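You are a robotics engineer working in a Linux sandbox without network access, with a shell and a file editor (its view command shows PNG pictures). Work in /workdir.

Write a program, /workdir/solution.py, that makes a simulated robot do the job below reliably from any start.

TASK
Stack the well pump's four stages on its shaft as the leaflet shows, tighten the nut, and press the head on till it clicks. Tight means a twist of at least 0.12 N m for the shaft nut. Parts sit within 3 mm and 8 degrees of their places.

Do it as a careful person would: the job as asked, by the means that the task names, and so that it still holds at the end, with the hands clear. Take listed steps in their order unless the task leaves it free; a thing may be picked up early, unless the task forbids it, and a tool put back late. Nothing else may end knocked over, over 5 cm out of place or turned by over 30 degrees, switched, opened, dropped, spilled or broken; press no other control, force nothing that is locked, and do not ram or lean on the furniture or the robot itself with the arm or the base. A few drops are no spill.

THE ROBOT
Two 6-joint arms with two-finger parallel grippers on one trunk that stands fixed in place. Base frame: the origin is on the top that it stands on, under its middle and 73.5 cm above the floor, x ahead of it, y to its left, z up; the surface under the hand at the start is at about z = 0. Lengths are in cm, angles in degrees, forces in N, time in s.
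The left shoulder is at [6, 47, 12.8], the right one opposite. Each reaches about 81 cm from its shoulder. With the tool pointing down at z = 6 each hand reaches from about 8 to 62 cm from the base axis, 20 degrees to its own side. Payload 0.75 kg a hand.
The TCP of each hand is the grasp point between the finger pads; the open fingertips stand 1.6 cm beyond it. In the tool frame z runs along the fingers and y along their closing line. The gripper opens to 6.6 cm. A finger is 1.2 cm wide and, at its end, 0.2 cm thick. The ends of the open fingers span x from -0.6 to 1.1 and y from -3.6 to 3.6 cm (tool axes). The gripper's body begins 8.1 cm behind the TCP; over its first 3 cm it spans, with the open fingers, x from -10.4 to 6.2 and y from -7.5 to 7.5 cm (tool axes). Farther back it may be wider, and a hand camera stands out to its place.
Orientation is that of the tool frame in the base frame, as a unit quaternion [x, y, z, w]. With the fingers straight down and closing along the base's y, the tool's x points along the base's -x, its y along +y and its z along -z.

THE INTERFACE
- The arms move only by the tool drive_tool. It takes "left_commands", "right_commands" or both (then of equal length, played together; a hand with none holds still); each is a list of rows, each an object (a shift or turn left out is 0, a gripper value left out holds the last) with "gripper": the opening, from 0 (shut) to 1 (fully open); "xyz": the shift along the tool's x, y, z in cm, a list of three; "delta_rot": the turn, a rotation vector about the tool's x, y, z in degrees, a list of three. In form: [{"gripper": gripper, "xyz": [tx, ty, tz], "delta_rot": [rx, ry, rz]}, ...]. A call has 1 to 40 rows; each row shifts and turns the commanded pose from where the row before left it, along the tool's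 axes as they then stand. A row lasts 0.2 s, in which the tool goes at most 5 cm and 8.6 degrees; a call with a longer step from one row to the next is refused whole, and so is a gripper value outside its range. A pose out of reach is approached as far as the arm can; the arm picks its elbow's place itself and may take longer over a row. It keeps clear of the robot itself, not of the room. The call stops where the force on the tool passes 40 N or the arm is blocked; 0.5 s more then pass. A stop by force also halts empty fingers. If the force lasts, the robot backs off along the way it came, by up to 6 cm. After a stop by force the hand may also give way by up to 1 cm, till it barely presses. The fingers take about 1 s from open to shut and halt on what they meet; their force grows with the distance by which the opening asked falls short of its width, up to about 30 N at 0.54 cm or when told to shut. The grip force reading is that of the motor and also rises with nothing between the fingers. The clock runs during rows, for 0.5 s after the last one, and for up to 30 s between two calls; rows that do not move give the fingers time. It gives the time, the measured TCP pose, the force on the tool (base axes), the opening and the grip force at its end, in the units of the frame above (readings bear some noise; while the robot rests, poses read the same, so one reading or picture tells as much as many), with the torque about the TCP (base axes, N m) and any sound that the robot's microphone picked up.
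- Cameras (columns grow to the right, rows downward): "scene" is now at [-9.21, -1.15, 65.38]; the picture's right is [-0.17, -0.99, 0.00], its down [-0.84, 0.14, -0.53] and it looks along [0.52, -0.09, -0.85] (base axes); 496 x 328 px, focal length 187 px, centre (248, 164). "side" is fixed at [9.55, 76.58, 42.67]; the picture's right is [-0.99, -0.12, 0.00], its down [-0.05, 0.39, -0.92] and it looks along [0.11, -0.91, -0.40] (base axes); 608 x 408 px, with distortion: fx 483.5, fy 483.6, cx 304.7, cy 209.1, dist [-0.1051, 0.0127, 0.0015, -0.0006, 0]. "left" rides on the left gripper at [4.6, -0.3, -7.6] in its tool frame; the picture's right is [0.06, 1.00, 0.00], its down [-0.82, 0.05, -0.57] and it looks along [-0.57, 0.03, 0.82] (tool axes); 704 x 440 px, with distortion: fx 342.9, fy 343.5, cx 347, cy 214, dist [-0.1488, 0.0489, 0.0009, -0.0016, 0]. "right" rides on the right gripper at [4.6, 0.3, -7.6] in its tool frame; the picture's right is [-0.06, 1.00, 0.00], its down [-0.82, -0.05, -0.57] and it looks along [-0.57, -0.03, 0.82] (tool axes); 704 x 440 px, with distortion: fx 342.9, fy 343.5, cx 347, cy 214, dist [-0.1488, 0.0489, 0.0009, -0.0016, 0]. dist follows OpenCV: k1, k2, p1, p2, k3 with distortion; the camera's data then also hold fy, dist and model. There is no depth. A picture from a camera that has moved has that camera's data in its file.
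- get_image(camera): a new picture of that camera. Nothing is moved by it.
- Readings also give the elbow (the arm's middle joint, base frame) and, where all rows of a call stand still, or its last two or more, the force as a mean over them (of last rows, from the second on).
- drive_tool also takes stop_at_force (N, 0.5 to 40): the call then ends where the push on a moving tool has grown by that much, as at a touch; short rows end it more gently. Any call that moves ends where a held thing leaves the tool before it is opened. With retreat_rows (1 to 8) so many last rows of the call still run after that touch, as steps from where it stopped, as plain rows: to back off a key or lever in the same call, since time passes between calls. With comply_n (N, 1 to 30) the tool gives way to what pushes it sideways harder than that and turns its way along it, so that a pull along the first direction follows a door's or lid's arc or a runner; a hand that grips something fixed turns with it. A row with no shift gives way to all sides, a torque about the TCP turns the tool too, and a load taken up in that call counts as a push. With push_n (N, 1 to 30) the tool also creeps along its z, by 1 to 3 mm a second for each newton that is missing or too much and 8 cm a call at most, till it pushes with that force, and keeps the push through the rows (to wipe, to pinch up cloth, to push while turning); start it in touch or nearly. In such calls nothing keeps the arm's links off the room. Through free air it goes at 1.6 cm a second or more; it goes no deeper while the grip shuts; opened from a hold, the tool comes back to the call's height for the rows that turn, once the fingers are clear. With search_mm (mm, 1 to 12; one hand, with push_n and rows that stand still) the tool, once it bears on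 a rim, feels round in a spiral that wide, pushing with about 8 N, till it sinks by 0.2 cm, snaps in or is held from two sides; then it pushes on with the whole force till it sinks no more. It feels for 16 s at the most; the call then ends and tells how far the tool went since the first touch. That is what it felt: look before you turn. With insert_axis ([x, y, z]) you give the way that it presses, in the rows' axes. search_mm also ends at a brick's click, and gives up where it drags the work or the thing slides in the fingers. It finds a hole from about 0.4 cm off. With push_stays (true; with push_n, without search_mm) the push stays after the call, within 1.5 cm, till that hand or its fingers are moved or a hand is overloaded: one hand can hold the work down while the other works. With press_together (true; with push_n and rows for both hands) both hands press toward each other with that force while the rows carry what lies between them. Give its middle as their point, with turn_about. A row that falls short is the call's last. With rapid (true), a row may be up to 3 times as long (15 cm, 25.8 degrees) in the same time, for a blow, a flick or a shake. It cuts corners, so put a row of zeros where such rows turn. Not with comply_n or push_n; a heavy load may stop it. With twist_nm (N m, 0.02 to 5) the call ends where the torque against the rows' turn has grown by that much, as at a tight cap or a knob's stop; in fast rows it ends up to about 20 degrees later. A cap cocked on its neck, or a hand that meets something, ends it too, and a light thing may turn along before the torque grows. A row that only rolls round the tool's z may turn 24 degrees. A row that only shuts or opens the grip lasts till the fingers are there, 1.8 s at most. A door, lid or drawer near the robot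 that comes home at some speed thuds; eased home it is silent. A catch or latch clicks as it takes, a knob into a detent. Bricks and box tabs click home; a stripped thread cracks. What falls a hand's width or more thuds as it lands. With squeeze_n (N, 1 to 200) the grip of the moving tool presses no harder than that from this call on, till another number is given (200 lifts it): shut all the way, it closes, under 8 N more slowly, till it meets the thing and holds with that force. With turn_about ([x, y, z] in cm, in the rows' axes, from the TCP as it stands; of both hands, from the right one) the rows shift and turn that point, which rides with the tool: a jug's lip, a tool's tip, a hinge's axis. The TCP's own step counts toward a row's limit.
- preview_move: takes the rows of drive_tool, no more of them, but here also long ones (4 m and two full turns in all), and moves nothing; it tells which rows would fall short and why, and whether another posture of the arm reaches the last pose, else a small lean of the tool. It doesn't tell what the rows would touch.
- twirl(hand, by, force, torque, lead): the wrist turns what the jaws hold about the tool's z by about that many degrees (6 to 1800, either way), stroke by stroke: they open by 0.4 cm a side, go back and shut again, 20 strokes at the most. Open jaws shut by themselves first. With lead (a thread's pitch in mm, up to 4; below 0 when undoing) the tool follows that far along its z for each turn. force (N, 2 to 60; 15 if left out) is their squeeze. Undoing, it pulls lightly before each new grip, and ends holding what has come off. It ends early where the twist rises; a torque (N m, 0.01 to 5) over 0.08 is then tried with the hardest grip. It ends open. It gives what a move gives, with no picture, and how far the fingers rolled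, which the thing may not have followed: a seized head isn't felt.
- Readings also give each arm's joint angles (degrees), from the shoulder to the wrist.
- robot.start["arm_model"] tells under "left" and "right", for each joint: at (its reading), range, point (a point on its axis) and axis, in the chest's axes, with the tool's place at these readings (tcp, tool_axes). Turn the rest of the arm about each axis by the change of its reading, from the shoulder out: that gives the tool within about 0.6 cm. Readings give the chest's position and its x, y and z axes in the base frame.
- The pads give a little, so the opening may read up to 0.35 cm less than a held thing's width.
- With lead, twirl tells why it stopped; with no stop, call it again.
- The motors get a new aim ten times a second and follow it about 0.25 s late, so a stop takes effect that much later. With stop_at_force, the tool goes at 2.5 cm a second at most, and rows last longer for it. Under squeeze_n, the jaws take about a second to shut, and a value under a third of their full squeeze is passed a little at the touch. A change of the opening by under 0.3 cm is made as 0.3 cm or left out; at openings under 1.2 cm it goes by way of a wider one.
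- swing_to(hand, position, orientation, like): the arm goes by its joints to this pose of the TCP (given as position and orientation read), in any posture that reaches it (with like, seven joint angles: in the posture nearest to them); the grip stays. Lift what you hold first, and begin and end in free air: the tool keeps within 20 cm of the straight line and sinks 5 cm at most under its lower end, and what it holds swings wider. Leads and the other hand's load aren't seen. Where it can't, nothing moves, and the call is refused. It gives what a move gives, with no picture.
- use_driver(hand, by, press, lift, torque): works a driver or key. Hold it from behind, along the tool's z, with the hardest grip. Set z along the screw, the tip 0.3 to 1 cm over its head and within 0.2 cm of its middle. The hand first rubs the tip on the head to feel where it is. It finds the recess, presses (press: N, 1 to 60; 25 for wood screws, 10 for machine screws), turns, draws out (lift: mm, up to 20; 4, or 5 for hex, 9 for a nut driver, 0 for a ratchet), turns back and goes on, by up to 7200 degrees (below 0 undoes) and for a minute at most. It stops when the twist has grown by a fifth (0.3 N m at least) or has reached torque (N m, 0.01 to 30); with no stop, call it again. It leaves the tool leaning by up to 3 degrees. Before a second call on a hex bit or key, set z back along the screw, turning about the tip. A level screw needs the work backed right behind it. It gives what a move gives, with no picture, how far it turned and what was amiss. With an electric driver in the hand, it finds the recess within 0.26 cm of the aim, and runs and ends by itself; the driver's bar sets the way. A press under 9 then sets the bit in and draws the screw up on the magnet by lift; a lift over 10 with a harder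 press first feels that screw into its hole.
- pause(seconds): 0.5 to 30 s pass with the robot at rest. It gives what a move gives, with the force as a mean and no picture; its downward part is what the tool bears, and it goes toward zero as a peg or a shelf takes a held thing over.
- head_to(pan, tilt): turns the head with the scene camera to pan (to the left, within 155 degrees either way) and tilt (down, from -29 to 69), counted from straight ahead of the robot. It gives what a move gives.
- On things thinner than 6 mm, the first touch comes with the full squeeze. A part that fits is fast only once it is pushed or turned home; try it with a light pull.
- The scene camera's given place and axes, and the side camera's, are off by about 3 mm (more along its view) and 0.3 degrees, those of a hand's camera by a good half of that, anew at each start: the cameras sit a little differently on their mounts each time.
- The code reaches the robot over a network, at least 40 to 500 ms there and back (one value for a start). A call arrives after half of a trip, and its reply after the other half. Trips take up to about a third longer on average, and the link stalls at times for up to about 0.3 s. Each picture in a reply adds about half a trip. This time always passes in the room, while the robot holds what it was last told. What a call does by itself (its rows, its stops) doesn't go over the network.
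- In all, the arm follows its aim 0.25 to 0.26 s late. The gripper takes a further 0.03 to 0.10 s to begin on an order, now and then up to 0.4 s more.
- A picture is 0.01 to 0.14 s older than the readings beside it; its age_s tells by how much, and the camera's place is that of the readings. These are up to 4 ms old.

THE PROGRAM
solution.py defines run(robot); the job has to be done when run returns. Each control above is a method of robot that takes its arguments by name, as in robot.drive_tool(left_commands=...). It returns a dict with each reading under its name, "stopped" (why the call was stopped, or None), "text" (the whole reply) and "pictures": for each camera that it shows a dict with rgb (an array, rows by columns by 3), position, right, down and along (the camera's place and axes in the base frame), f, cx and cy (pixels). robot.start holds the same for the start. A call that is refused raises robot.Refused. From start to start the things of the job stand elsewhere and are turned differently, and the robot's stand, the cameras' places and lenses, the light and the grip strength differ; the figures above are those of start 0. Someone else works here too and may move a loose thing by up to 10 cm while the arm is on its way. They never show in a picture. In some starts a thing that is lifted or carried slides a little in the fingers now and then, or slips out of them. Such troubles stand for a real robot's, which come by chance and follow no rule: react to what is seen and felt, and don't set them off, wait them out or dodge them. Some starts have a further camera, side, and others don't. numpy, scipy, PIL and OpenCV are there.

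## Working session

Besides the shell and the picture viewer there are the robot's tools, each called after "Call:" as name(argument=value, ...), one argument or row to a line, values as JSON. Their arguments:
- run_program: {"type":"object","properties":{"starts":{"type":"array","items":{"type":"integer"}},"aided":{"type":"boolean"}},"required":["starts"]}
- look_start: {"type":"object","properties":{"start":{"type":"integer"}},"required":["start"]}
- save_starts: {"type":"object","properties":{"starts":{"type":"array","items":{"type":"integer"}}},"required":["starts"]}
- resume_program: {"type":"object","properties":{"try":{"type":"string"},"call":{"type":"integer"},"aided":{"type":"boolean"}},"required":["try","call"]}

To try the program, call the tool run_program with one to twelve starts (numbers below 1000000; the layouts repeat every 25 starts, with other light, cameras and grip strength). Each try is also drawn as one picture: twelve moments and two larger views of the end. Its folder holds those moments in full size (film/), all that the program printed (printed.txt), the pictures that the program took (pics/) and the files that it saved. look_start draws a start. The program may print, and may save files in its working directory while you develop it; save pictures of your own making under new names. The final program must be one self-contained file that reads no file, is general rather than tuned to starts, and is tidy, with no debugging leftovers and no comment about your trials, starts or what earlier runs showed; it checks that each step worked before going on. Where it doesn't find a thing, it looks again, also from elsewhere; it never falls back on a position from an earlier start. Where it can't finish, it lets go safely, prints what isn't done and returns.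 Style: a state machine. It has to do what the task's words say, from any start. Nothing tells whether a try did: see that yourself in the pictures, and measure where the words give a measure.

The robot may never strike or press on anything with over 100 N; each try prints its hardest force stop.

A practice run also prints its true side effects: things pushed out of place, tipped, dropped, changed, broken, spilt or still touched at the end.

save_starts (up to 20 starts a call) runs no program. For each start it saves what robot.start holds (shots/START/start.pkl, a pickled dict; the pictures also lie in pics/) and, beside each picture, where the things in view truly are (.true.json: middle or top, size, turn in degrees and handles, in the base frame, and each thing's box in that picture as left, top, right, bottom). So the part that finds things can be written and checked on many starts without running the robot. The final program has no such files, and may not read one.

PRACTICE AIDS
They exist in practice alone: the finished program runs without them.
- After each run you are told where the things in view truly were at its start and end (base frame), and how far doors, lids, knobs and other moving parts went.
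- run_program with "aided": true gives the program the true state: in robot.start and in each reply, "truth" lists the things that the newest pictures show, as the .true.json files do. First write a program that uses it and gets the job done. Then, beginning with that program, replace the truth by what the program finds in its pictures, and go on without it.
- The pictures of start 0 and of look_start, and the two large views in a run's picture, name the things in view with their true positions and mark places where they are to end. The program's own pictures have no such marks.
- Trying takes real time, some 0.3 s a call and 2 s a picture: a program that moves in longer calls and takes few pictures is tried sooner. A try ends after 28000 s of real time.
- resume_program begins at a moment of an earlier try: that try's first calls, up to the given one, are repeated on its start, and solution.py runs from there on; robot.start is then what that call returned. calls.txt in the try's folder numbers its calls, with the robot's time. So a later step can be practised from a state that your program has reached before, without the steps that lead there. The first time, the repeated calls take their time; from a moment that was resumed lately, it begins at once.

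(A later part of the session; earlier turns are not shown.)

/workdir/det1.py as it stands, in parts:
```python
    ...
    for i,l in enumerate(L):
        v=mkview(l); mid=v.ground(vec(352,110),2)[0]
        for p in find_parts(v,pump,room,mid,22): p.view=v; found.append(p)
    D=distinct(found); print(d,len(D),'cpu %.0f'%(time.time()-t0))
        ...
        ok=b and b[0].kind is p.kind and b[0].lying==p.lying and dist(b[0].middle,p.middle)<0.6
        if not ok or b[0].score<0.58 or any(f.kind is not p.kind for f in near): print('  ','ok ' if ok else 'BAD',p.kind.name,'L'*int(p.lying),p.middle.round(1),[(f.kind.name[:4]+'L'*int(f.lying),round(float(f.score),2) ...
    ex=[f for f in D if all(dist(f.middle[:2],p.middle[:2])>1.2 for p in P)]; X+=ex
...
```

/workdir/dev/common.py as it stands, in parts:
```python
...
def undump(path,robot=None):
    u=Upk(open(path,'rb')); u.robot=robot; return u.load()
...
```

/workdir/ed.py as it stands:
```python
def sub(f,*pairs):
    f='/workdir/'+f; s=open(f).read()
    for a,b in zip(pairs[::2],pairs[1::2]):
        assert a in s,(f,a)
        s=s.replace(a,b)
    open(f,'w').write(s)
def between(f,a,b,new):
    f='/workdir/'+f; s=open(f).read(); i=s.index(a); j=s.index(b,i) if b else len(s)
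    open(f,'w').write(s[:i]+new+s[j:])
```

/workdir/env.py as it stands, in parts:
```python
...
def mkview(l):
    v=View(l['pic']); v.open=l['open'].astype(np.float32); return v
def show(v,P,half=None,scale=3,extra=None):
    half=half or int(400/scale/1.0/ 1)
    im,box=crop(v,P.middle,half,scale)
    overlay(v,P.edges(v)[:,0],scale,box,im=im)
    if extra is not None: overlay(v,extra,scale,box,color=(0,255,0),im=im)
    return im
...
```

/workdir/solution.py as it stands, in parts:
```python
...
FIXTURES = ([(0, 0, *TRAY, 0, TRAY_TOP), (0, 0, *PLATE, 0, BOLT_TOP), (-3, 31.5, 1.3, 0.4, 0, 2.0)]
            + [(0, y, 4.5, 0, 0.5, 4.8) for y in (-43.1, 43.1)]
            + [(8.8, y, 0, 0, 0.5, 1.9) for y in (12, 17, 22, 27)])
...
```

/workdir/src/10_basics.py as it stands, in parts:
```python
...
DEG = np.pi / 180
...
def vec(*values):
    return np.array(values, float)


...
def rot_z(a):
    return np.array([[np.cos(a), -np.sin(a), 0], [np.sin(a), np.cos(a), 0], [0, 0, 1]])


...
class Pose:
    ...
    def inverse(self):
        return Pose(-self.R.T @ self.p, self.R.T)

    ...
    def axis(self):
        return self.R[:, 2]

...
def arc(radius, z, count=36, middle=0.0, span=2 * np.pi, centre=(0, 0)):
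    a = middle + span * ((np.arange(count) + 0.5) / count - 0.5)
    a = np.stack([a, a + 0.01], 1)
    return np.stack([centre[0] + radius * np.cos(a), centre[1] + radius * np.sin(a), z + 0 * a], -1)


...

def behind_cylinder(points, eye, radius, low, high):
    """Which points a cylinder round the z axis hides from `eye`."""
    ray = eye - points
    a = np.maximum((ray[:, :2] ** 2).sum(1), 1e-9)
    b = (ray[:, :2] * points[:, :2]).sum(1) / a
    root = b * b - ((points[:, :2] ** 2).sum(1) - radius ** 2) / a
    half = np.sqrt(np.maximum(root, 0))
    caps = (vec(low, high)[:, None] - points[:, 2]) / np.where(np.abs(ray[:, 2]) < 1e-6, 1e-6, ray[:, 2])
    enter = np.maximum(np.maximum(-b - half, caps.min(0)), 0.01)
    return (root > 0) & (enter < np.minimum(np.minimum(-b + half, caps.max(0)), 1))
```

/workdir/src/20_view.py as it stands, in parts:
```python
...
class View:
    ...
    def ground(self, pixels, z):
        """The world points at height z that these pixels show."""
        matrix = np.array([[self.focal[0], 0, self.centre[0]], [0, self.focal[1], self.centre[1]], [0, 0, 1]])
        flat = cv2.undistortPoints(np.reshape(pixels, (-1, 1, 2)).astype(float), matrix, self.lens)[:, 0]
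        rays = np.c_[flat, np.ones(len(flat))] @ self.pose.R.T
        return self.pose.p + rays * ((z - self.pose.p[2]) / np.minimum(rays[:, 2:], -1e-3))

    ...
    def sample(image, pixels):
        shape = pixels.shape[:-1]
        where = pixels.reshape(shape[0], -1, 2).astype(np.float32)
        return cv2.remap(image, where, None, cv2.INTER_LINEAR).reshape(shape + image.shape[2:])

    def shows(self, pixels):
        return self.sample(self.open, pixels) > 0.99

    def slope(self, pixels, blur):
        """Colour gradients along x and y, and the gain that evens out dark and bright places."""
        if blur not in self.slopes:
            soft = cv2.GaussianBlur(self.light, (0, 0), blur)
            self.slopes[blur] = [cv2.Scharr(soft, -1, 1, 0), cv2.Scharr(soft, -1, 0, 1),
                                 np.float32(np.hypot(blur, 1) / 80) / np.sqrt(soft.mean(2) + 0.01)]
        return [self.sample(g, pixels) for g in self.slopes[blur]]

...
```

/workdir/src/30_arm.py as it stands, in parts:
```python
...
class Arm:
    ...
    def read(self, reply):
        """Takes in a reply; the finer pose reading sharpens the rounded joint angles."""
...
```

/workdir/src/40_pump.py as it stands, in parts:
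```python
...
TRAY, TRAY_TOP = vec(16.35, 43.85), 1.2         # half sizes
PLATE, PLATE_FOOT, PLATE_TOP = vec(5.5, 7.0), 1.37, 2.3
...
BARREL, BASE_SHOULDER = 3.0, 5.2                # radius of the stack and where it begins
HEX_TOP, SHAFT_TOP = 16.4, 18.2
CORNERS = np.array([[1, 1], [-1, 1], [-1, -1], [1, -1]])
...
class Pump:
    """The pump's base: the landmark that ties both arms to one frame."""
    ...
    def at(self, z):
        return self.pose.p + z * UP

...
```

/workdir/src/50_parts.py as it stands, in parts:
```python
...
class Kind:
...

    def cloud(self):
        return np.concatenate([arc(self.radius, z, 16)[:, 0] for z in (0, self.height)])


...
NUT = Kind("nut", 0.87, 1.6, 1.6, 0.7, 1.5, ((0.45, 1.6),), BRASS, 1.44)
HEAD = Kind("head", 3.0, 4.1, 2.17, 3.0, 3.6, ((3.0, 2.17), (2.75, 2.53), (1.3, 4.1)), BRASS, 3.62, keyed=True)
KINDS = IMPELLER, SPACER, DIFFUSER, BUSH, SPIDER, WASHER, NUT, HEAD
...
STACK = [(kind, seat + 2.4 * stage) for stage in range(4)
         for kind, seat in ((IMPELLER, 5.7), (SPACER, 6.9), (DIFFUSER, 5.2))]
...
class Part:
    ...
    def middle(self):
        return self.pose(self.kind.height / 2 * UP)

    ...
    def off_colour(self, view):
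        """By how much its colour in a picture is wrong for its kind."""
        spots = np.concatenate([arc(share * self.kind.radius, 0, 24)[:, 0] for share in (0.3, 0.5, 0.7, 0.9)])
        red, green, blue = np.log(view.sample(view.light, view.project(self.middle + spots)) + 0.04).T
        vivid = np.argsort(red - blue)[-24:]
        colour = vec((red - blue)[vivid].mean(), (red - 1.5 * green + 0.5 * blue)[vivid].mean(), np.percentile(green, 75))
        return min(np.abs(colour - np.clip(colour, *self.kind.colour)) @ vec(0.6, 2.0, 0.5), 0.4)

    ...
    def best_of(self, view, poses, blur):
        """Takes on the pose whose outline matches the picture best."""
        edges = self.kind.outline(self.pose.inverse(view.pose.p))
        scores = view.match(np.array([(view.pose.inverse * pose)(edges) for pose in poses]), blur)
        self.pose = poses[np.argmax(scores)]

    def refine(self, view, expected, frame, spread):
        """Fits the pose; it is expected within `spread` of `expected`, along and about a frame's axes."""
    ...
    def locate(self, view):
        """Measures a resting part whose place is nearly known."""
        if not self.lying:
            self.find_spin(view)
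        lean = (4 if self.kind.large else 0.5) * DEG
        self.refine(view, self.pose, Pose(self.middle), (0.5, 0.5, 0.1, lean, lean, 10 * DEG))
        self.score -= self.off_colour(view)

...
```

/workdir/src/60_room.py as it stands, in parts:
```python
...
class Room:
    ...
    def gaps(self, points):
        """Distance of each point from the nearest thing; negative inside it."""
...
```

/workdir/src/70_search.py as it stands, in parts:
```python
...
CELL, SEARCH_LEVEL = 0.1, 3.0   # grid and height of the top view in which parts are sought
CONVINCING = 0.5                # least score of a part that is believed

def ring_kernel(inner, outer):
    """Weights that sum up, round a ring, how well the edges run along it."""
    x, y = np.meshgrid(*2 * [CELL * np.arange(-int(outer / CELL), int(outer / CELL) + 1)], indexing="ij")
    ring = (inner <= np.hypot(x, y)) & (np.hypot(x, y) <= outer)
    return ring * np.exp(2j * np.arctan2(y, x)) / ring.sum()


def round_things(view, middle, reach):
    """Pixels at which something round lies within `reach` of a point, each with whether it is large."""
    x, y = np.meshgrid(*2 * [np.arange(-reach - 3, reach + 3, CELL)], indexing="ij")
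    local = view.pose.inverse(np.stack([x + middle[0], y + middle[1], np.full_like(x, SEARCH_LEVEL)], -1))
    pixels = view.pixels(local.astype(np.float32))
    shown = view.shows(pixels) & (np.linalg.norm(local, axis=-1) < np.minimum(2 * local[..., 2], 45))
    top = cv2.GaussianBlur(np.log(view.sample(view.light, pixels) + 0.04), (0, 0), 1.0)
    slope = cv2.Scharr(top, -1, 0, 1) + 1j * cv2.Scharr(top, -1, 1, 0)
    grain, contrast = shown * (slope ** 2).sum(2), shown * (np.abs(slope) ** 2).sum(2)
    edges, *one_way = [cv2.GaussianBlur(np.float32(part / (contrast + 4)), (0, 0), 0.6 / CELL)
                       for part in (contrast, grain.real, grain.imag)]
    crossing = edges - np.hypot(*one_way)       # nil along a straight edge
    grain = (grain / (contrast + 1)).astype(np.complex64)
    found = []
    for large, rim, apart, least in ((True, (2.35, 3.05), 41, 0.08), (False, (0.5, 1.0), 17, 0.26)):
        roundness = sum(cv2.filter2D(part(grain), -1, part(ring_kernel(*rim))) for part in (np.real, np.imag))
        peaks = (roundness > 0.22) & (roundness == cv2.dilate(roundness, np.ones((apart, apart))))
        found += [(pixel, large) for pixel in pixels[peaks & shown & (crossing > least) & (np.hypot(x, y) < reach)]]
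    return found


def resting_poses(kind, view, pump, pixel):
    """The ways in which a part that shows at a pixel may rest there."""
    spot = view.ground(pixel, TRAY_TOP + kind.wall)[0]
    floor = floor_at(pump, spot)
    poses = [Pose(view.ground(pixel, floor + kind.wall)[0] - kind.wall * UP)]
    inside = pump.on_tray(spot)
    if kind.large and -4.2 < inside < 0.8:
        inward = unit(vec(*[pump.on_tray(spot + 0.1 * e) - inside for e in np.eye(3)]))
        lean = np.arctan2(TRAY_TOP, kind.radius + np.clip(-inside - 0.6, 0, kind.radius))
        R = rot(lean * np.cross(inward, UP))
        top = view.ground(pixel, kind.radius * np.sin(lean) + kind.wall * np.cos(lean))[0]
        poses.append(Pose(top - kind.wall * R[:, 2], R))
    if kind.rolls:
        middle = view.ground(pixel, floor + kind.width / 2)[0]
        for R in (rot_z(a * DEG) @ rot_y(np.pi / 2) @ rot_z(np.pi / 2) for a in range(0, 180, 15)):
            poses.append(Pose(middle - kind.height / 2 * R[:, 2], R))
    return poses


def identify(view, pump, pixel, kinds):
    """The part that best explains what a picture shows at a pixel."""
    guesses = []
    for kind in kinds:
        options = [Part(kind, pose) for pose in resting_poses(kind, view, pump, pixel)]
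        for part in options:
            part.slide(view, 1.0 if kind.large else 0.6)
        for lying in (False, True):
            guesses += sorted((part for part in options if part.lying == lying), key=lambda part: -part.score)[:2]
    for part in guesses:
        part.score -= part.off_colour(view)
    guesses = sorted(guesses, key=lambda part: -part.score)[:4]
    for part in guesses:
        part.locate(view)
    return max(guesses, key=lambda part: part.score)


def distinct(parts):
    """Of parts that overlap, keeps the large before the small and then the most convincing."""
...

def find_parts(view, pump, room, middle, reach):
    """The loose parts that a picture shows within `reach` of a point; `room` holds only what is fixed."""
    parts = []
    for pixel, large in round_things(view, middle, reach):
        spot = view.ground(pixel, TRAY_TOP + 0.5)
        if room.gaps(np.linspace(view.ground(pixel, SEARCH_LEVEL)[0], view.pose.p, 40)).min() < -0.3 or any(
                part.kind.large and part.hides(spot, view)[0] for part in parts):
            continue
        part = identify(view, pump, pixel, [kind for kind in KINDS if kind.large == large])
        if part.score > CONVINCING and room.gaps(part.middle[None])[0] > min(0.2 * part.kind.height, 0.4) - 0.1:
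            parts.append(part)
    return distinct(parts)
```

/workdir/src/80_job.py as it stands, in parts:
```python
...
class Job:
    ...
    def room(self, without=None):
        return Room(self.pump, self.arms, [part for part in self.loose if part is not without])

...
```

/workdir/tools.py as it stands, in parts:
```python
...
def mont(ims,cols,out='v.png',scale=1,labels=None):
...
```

View /workdir/v.png

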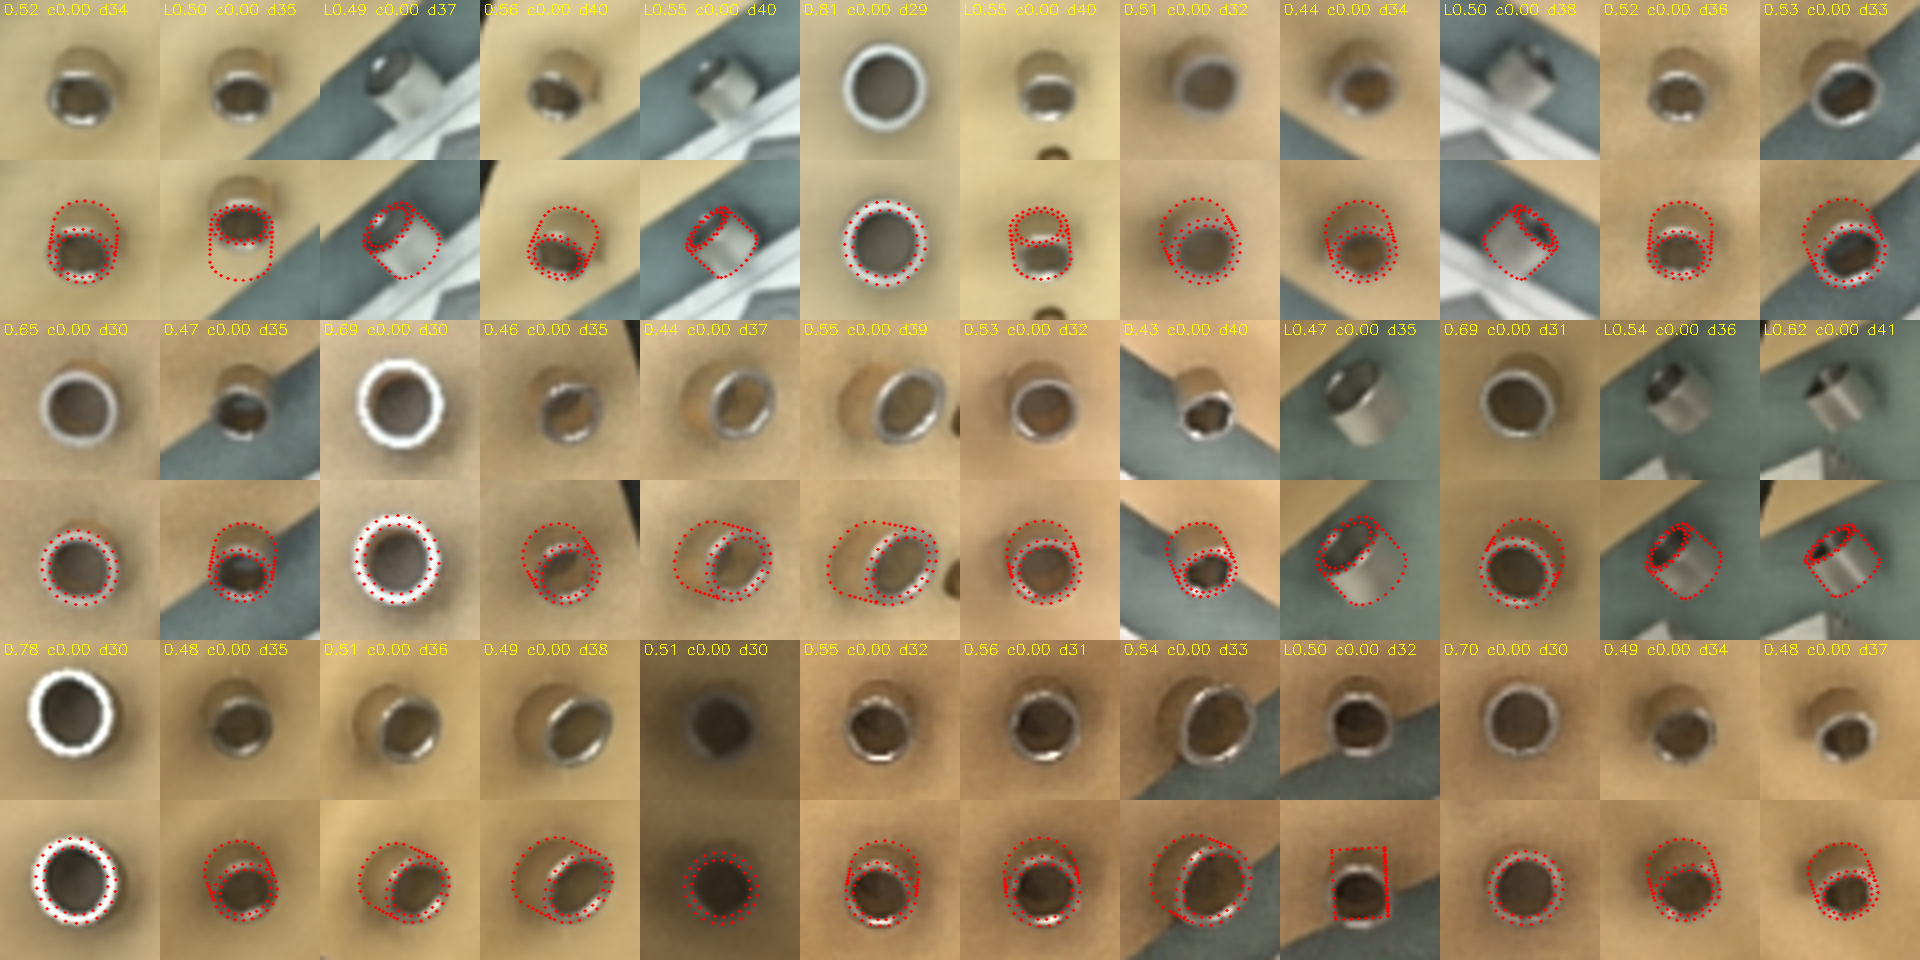

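```bash
cd /workdir; grep -E "stroke|back|cmd|stop|roll|TRUTH" runs/021_start0/printed.txt | cut -c1-230 | head -50; ls runs/021_start0; sed -n '/push/p' runs/022_start0/printed.txt | cut -c1-200
```

```text
   !call 411 drive_tool stopped in row 2 (left hand): it sank and bears again, or is held from two sides; the commanded pose is now the measured one | t: 704.9 left_position: [34.49, -11.16, 19.46] left_orientation: [0.479, 0.81, 
   search t=704.9 foot [ 0.31 -0.59 17.49] yaw -0.1 tilt 3.4 open 1.7 F [2.7, -4.0, 1.8] M [0.08, 0.04, 0.01] lag [-0.1  -0.45 -3.82 -0.06  4.92 -0.05] ['the left tool went since the first touch: [0.18, -0.44, -0.8]', 'stopped in 
   TRUTH search [('bearing spider', [35.3, -9.9, 16.0], -2.0, 0), ('shaft washer', [35.6, -10.7, 17.6], -151.0, 64), ('shaft nut', [24.9, -24.2, 2.0], -24.0, 0), ('discharge head', [36.2, -24.6, 3.3], 8.0, 0)]
   roll [  51.77427967   22.56343302   64.62666131    0.62367951   92.10727515 -114.30152025]
   stroke 0 756.4 [ 0.03  0.04 18.02] [-0.6 -0.7 -1.5 -0.1  0.5  0.3] 1.46 10.9 [-0.1, 0.1, 0.04] []
     back 760.5 [ 0.04 -0.05 18.01] [-0.6 -0.7 -1.6  0.1  0.4 -0.8]
   stroke 1 763.7 [ 0.02  0.01 17.96] [-0.5 -0.7 -1.6 -0.1  0.5  0.2] 1.46 11.5 [-0.08, -0.09, -0.02] []
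     back 766.9 [ 0.02 -0.04 17.97] [-0.5 -0.7 -1.7 -0.   0.5 -1.1]
   stroke 2 770.1 [ 0.01  0.07 17.89] [-0.6 -0.7 -1.7 -0.1  0.7  0.3] 1.46 11.8 [-0.12, -0.05, 0.02] []
     back 773.3 [ 0.06  0.05 18.12] [-0.6 -0.7 -1.3  0.1  0.4 -0.8]
   stroke 3 776.5 [ 0.    0.06 18.04] [-0.6 -0.7 -1.5 -0.1  0.5  0.1] 1.46 11.5 [-0.11, 0.02, -0.01] []
     back 780.3 [ 0.02 -0.05 18.05] [-0.6 -0.7 -1.5  0.1  0.3 -0.6]
   stroke 4 783.8 [ 0.03  0.04 18.  ] [-0.6 -0.7 -1.6 -0.   0.6 -0.1] 1.46 11.1 [-0.03, 0.12, 0.03] []
     back 787.0 [ 0.04  0.03 17.91] [-0.6 -0.7 -1.8  0.   0.7 -0.8]
   stroke 5 790.4 [ 0.05  0.   17.81] [-0.6 -0.8 -1.7  0.   0.6  0.3] 1.44 13.0 [0.02, 0.03, 0.07] []
     back 793.6 [ 0.02  0.01 17.85] [-0.5 -0.8 -1.7 -0.1  0.6 -0.6]
   stroke 6 797.0 [ 0.05 -0.01 17.79] [-0.5 -0.8 -1.8 -0.1  0.7  0.1] 1.44 14.1 [0.11, -0.13, 0.02] []
     back 800.2 [-0.03 -0.03 17.94] [-0.5 -0.8 -1.5 -0.2  0.3 -0.7]
   stroke 7 804.6 [ 0.03  0.04 17.39] [-0.6 -0.2 -1.5  0.   0.7  0.4] 1.46 11.9 [0.11, -0.1, 0.03] []
     back 807.8 [ 0.   -0.01 17.33] [-0.6 -0.4 -1.3 -0.   0.4 -0.7]
   stroke 8 811.2 [ 0.02  0.   17.27] [-0.5 -0.5 -1.4 -0.1  0.5 -0. ] 1.44 14.0 [-0.06, 0.06, 0.01] []
     back 814.5 [-0.05 -0.08 17.16] [-0.5 -0.4 -1.6 -0.1  0.5 -0.6]
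   !call 463 drive_tool stopped in row 12 (right hand): the torque grew by the amount asked; the commanded pose is now the measured one | t: 819.6 left_position: [30.06, 51.54, 25.1] left_orientation: [-0.077, 0.996, 0.01, 0.033] 
   stop the right arm was stopped: stopped in row 12 (right hand): the torque grew by the amount asked; the commanded pose is now the measured one [52.1 23.1 65.4  0.9 91.6 87.5] 1.47
   TRUTH run down [('bearing spider', [35.3, -9.9, 16.0], -2.0, 0), ('shaft washer', [34.8, -11.8, 15.6], -58.0, 35), ('shaft nut', [35.2, -10.0, 17.6], 112.0, 0), ('discharge head', [36.2, -24.6, 3.3], 8.0, 0)]
   cmd 1 roll 0.32 lag 0.96 1.41 [0.1, 0.02, 0.07] []
   cmd 2 roll 1.25 lag 1.04 1.41 [0.15, -0.07, 0.13] []
   cmd 3 roll 2.12 lag 1.17 1.41 [0.05, 0.08, 0.09] []
   cmd 4 roll 3.11 lag 1.17 1.41 [0.09, -0.05, 0.17] []
   cmd 6 roll 4.80 lag 1.48 1.41 [0.1, -0.12, 0.18] []
   cmd 8 roll 6.94 lag 1.34 1.41 [0.08, -0.13, 0.17] []
   cmd 10 roll 8.92 lag 1.36 1.41 [0.07, -0.07, 0.18] []
   cmd 13 roll 11.81 lag 1.48 1.41 [-0.08, 0.05, 0.19] []
   cmd 16 roll 14.71 lag 1.58 1.42 [-0.02, 0.09, 0.18] []
   cmd 20 roll 18.64 lag 1.65 1.42 [-0.03, 0.02, 0.19] []
   TRUTH proved [('bearing spider', [35.3, -9.9, 16.0], -2.0, 0), ('shaft washer', [34.8, -11.8, 15.6], -58.0, 35), ('shaft nut', [35.2, -10.0, 17.6], 107.0, 0), ('discharge head', [36.2, -24.6, 3.3], 8.0, 0)]
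   TRUTH pushed [('bearing spider', [35.2, -10.0, 16.0], -2.0, 0), ('shaft washer', [34.8, -11.9, 15.6], -61.0, 35), ('shaft nut', [35.2, -10.0, 17.6], 106.0, 0), ('discharge head', [35.1, -10.1, 19.0], 30.0, 4)]
   TRUTH pulled [('bearing spider', [35.3, -9.9, 16.2], -2.0, 0), ('shaft washer', [34.8, -11.8, 15.7], -62.0, 34), ('shaft nut', [35.2, -10.0, 17.6], 106.0, 0), ('discharge head', [35.2, -10.0, 19.1], 30.0, 3)]
calls.txt
ck_0404_lower_14.pkl
ck_0413_release_14.pkl
ck_0416_check_14.pkl
ck_0417_choose_15.pkl
ck_0418_inspect_15.pkl
ck_0422_pick_15.pkl
ck_0427_carry_15.pkl
ck_0428_line_up_15.pkl
ck_0429_lower_15.pkl
ck_0433_release_15.pkl
ck_0436_check_15.pkl
ck_0437_tighten_15.pkl
ck_0480_choose_16.pkl
ck_0480_inspect_16.pkl
ck_0484_pick_16.pkl
ck_0490_carry_16.pkl
ck_0491_line_up_16.pkl
ck_0492_lower_16.pkl
ck_0495_press_16.pkl
ck_0503_release_16.pkl
ck_0506_check_16.pkl
film
film.png
log.pkl
pics
printed.txt
solution.py
   push 5 lat [ 0.4 -0.6  0. ] top [-0.04 -0.01 20.2 ] foot [-0.01  0.   17.2 ] tilt 0.6 F [-1.3, 2.8, 6.9]
   push 8 lat [ 1.  -0.5  0. ] top [-0.03 -0.09 20.07] foot [ 0.   -0.11 17.07] tilt 0.7 F [-3.4, 0.7, 8.2]
   push 11 lat [1.4 0.9 0. ] top [-0.03 -0.09 20.04] foot [-0.   -0.11 17.04] tilt 0.7 F [-1.7, 2.9, 11.2]
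   push 14 lat [1.9 2.2 0. ] top [-0.01 -0.12 19.96] foot [ 0.01 -0.13 16.96] tilt 0.4 F [-0.9, -0.1, 14.7]
   push 17 lat [2.1 3.9 0. ] top [ 0.02 -0.03 19.69] foot [ 0.03 -0.05 16.69] tilt 0.3 F [1.5, -1.8, 16.4] ['heard: snap'] {'stopped': None, 't': 797.9, 'heard': 'snap'}
```

```bash
cd /workdir; python3 - <<'E'
from ed import *
sub('src/20_view.py','''    def slope(self, pixels, blur):''','''    def mask(self, points):
        """Leaves out what lies within the hull of some world points."""
        local = self.pose.inverse(points)
        if np.any(local[:, 2] > 1):
            cv2.fillConvexPoly(self.open, cv2.convexHull(self.pixels(local[local[:, 2] > 1]).round().astype(np.int32)), 0)

    def slope(self, pixels, blur):''')
sub('src/10_basics.py','''def behind_cylinder(''','''def cylinder(radius, low, high, centre=(0, 0)):
    """Points round the two ends of an upright cylinder."""
    return np.concatenate([arc(radius, z, 16, centre=centre)[:, 0] for z in (low, high)])


def behind_cylinder(''')
sub('src/50_parts.py','''    def cloud(self):
        return np.concatenate([arc(self.radius, z, 16)[:, 0] for z in (0, self.height)])
''','''    def cloud(self, margin=0.0):
        return cylinder(self.radius + margin, 0, self.height)
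''')
between('src/70_search.py','def round_things','def resting_poses','''def round_things(view, middle, reach, large):
    """Pixels at which something round of the given size lies within `reach` of a point."""
    x, y = np.meshgrid(*2 * [np.arange(-reach - 3, reach + 3, CELL)], indexing="ij")
    local = view.pose.inverse(np.stack([x + middle[0], y + middle[1], np.full_like(x, SEARCH_LEVEL)], -1))
    pixels = view.pixels(local.astype(np.float32))
    shown = view.shows(pixels) & (np.linalg.norm(local, axis=-1) < np.minimum(2 * local[..., 2], 45))
    top = cv2.GaussianBlur(np.log(view.sample(view.light, pixels) + 0.04), (0, 0), 1.0)
    slope = cv2.Scharr(top, -1, 0, 1) + 1j * cv2.Scharr(top, -1, 1, 0)
    grain, contrast = shown * (slope ** 2).sum(2), shown * (np.abs(slope) ** 2).sum(2)
    edges, *one_way = [cv2.GaussianBlur(np.float32(share / (contrast + 4)), (0, 0), 0.6 / CELL)
                       for share in (contrast, grain.real, grain.imag)]
    crossing = edges - np.hypot(*one_way)       # nil along a straight edge
    rim, apart, least = ((2.35, 3.05), 41, 0.08) if large else ((0.5, 1.0), 17, 0.26)
    roundness = sum(cv2.filter2D(np.float32(half(grain / (contrast + 1))), -1, half(ring_kernel(*rim)))
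                    for half in (np.real, np.imag))
    peaks = (roundness > 0.24) & (roundness == cv2.dilate(roundness, np.ones((apart, apart))))
    return pixels[peaks & shown & (crossing > least) & (np.hypot(x, y) < reach)]


''')
sub('src/70_search.py','''        part.locate(view)
    return max(guesses, key=lambda part: part.score)''','''        part.locate(view)
    return max(guesses, key=lambda part: part.score - 0.08 * part.lying)''','CONVINCING = 0.5 ','CONVINCING = 0.4 ')
between('src/70_search.py','def find_parts',None,'''def mask_fixtures(view, pump):
    """Leaves out the fixed things that could pass for parts."""
    shapes = [cylinder(0.8, pump.shoulder, SHAFT_TOP + 0.3), cylinder(BARREL + 0.2, PLATE_TOP, pump.shoulder + 0.4)]
    shapes += [np.concatenate([cylinder(rounding + 0.3, TRAY_TOP, height, (x + end, y)) for end in (-length, length)])
               for x, y, length, _, rounding, height in FIXTURES[len(FLOORS):]]
    shapes += [cylinder(0.8, z - 1, z, corner * size) for corner in CORNERS
               for size, z in ((TRAY, TRAY_TOP), (PLATE, PLATE_TOP))]
    for shape in shapes:
        view.mask(pump.pose(shape))


def find_parts(view, pump, room, middle, reach):
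    """The loose parts that a picture shows within `reach` of a point; `room` holds only what is fixed."""
    parts = []
    for large in (True, False):
        for part in parts:
            view.mask(part.pose(part.kind.cloud(0.3)))
        for pixel in round_things(view, middle, reach, large):
            if room.gaps(np.linspace(view.ground(pixel, SEARCH_LEVEL)[0], view.pose.p, 40)).min() > -0.3:
                part = identify(view, pump, pixel, [kind for kind in KINDS if kind.large == large])
                if part.score > CONVINCING and room.gaps(part.middle[None])[0] > -0.1:
                    parts.append(part)
    return distinct(parts)


def find_on_shaft(view, pump, kind, low, high):
    """The best fit of a part that sits on the shaft with its foot between two heights."""
    part = Part(kind, Pose(pump.at(low), pump.pose.R))
    part.best_of(view, [Pose(pump.at(z), pump.pose.R @ rot_z(spin * DEG)) for z in np.arange(low, high, 0.1)
                        for spin in range(0, 60 if kind.hexagon else 1, 6)], 1.5)
    part.refine(view, part.pose, Pose(part.pose.p), (0.06, 0.06, 0.2, 2 * DEG, 2 * DEG, 5 * DEG))
    part.score -= part.off_colour(view)
    return part


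''')
sub('det1.py','''mid=v.ground(vec(352,110),2)[0]
''','''mid=v.ground(vec(352,110),2)[0]; mask_fixtures(v,pump)
''','b[0].score<0.58','b[0].score<0.46')
E
python3 det1.py runs/019_start{2,7,14,10}
cat > chk.py <<'E'
exec(open('/workdir/env.py').read())
ims=[];lab=[]
for d in sys.argv[1:]:
    LL=undump(f'{d}/log.pkl'); print(d)
    for l in LL:
        if l['state']!='check': continue
        pump=Pump(l['pump'],None); k=l['done']; out=[]
        for j in (k,k+1):
            if j>=len(STACK): continue
            kind,seat=STACK[j]; v=mkview(l)
            v.mask(pump.pose(cylinder(0.62 if seat+kind.height<HEX_TOP else 0.42,seat+kind.height+0.3,SHAFT_TOP))) if seat+kind.height<SHAFT_TOP-0.3 else 0
            p=find_on_shaft(v,pump,kind,seat-0.4,seat+(1.0 if kind in(NUT,HEAD) else 0.6))
            out.append('%s dz %.2f xy %s tilt %.1f sc %.2f col %.2f'%(kind.name,p.pose.p[2]-seat,(p.pose.p-pump.pose.p)[:2].round(2),np.arccos(p.pose.axis[2])/DEG,p.score,p.off_colour(v)))
            if j==k: ims.append(show(v,p,100 if kind.large else 50,1.5 if kind.large else 3)); lab.append(d[5:8]+' '+kind.name)
        print('  ',' | absent: '.join(out))
mont(ims,7,labels=lab)
E
python3 chk.py runs/016_start0 runs/017_start0 runs/018_start0 runs/021_start0 runs/022_start0
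```

```text
runs/019_start2 18 cpu 8
   BAD diffuser  [ 16.5 -29.9   1.4] []
   extra [('head', [15.0, -28.0], 0.57), ('diffuser', [-20.0, -22.0], 0.4), ('spacerL', [20.0, -21.0], 0.66)]
runs/019_start7 18 cpu 11
   extra [('head', [13.0, -27.0], 0.67), ('washer', [17.0, 16.0], 0.46)]
runs/019_start14 16 cpu 11
   BAD diffuser  [ 17.2 -34.3   2.1] []
   ok  spacer L [54.1  3.3  0.8] [('wash', 0.41, 0.8), ('spacL', 0.54, 0.1), ('wash', 0.44, 0.8)]
   extra [('head', [1.0, -34.0], 0.65)]
runs/019_start10 18 cpu 8
   ok  spider  [ 43.3 -12.1   2.5] [('spid', 0.71, 0.1), ('diff', 0.43, 0.6)]
   extra [('head', [18.0, -28.0], 0.67), ('washer', [9.0, -16.0], 0.56)]
runs/016_start0
   impeller dz -0.01 xy [0.02 0.08] tilt 0.2 sc 0.78 col 0.00 | absent: spacer dz -0.19 xy [-0.03  0.03] tilt 0.3 sc 0.20 col 0.00
   spacer dz -0.13 xy [-0.07  0.03] tilt 3.8 sc 0.47 col 0.00 | absent: diffuser dz 0.14 xy [-0.04  0.01] tilt 0.9 sc 0.29 col 0.00
runs/017_start0
   diffuser dz 0.03 xy [0.01 0.01] tilt 1.1 sc 0.59 col 0.00 | absent: impeller dz -0.28 xy [-0.01 -0.01] tilt 1.3 sc 0.07 col 0.21
   impeller dz -0.01 xy [0.03 0.07] tilt 0.2 sc 0.75 col 0.00 | absent: spacer dz -0.17 xy [ 0.01 -0.02] tilt 1.7 sc 0.26 col 0.00
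   spacer dz 0.15 xy [-0.08  0.01] tilt 3.7 sc 0.51 col 0.00 | absent: diffuser dz -0.44 xy [0.   0.01] tilt 0.3 sc 0.27 col 0.00
   diffuser dz -0.04 xy [0.03 0.05] tilt 1.2 sc 0.58 col 0.00 | absent: impeller dz -0.29 xy [-0.08 -0.04] tilt 2.5 sc -0.06 col 0.27
   impeller dz -0.08 xy [0.03 0.07] tilt 0.8 sc 0.58 col 0.14 | absent: spacer dz -0.35 xy [-0.02  0.03] tilt 1.6 sc 0.29 col 0.00
   spacer dz 0.02 xy [0.04 0.01] tilt 0.8 sc 0.50 col 0.00 | absent: diffuser dz 0.25 xy [0.01 0.09] tilt 1.3 sc 0.24 col 0.00
   diffuser dz -0.05 xy [0.03 0.09] tilt 0.1 sc 0.57 col 0.00 | absent: impeller dz -0.48 xy [0.   0.01] tilt 1.7 sc -0.08 col 0.30
   impeller dz -0.08 xy [0.04 0.04] tilt 0.2 sc 0.69 col 0.00 | absent: spacer dz -0.25 xy [0.   0.04] tilt 0.4 sc 0.29 col 0.00
   spacer dz 0.00 xy [0.05 0.01] tilt 0.6 sc 0.53 col 0.00 | absent: diffuser dz 0.05 xy [-0.02  0.  ] tilt 1.0 sc 0.24 col 0.00
   diffuser dz 0.12 xy [ 0.02 -0.03] tilt 2.0 sc 0.52 col 0.00 | absent: bush dz -0.40 xy [-0.01 -0.03] tilt 1.3 sc -0.02 col 0.31
   bush dz -0.04 xy [0.03 0.07] tilt 2.3 sc 0.64 col 0.00 | absent: spider dz 0.15 xy [-0.02  0.03] tilt 0.7 sc 0.14 col 0.09
   spider dz -0.03 xy [0.03 0.14] tilt 0.8 sc 0.72 col 0.00 | absent: washer dz -0.23 xy [-0.02  0.06] tilt 1.2 sc 0.49 col 0.20
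runs/018_start0
   washer dz -0.27 xy [0.08 0.05] tilt 1.3 sc 0.39 col 0.18 | absent: nut dz -0.17 xy [-0.02 -0.01] tilt 1.8 sc -0.07 col 0.40
   nut dz -0.04 xy [-0.01  0.04] tilt 0.8 sc 0.56 col 0.00 | absent: head dz -0.53 xy [0.   0.05] tilt 1.7 sc 0.03 col 0.17
   head dz 0.22 xy [-0.03  0.02] tilt 3.8 sc 0.73 col 0.00
runs/021_start0
   washer dz -0.23 xy [0.09 0.04] tilt 1.4 sc 0.37 col 0.18 | absent: nut dz -0.12 xy [-0.03  0.02] tilt 2.1 sc -0.09 col 0.40
   nut dz 0.73 xy [-0.03  0.03] tilt 1.5 sc 0.69 col 0.04 | absent: head dz 0.51 xy [-0.07  0.06] tilt 1.8 sc 0.05 col 0.24
   head dz 0.14 xy [0.05 0.02] tilt 2.7 sc 0.72 col 0.00
runs/022_start0
   washer dz -0.02 xy [0.05 0.04] tilt 0.6 sc 0.50 col 0.00 | absent: nut dz -0.36 xy [0.04 0.02] tilt 0.6 sc -0.02 col 0.40
   head dz -0.05 xy [ 0.05 -0.04] tilt 0.3 sc 0.73 col 0.00
```

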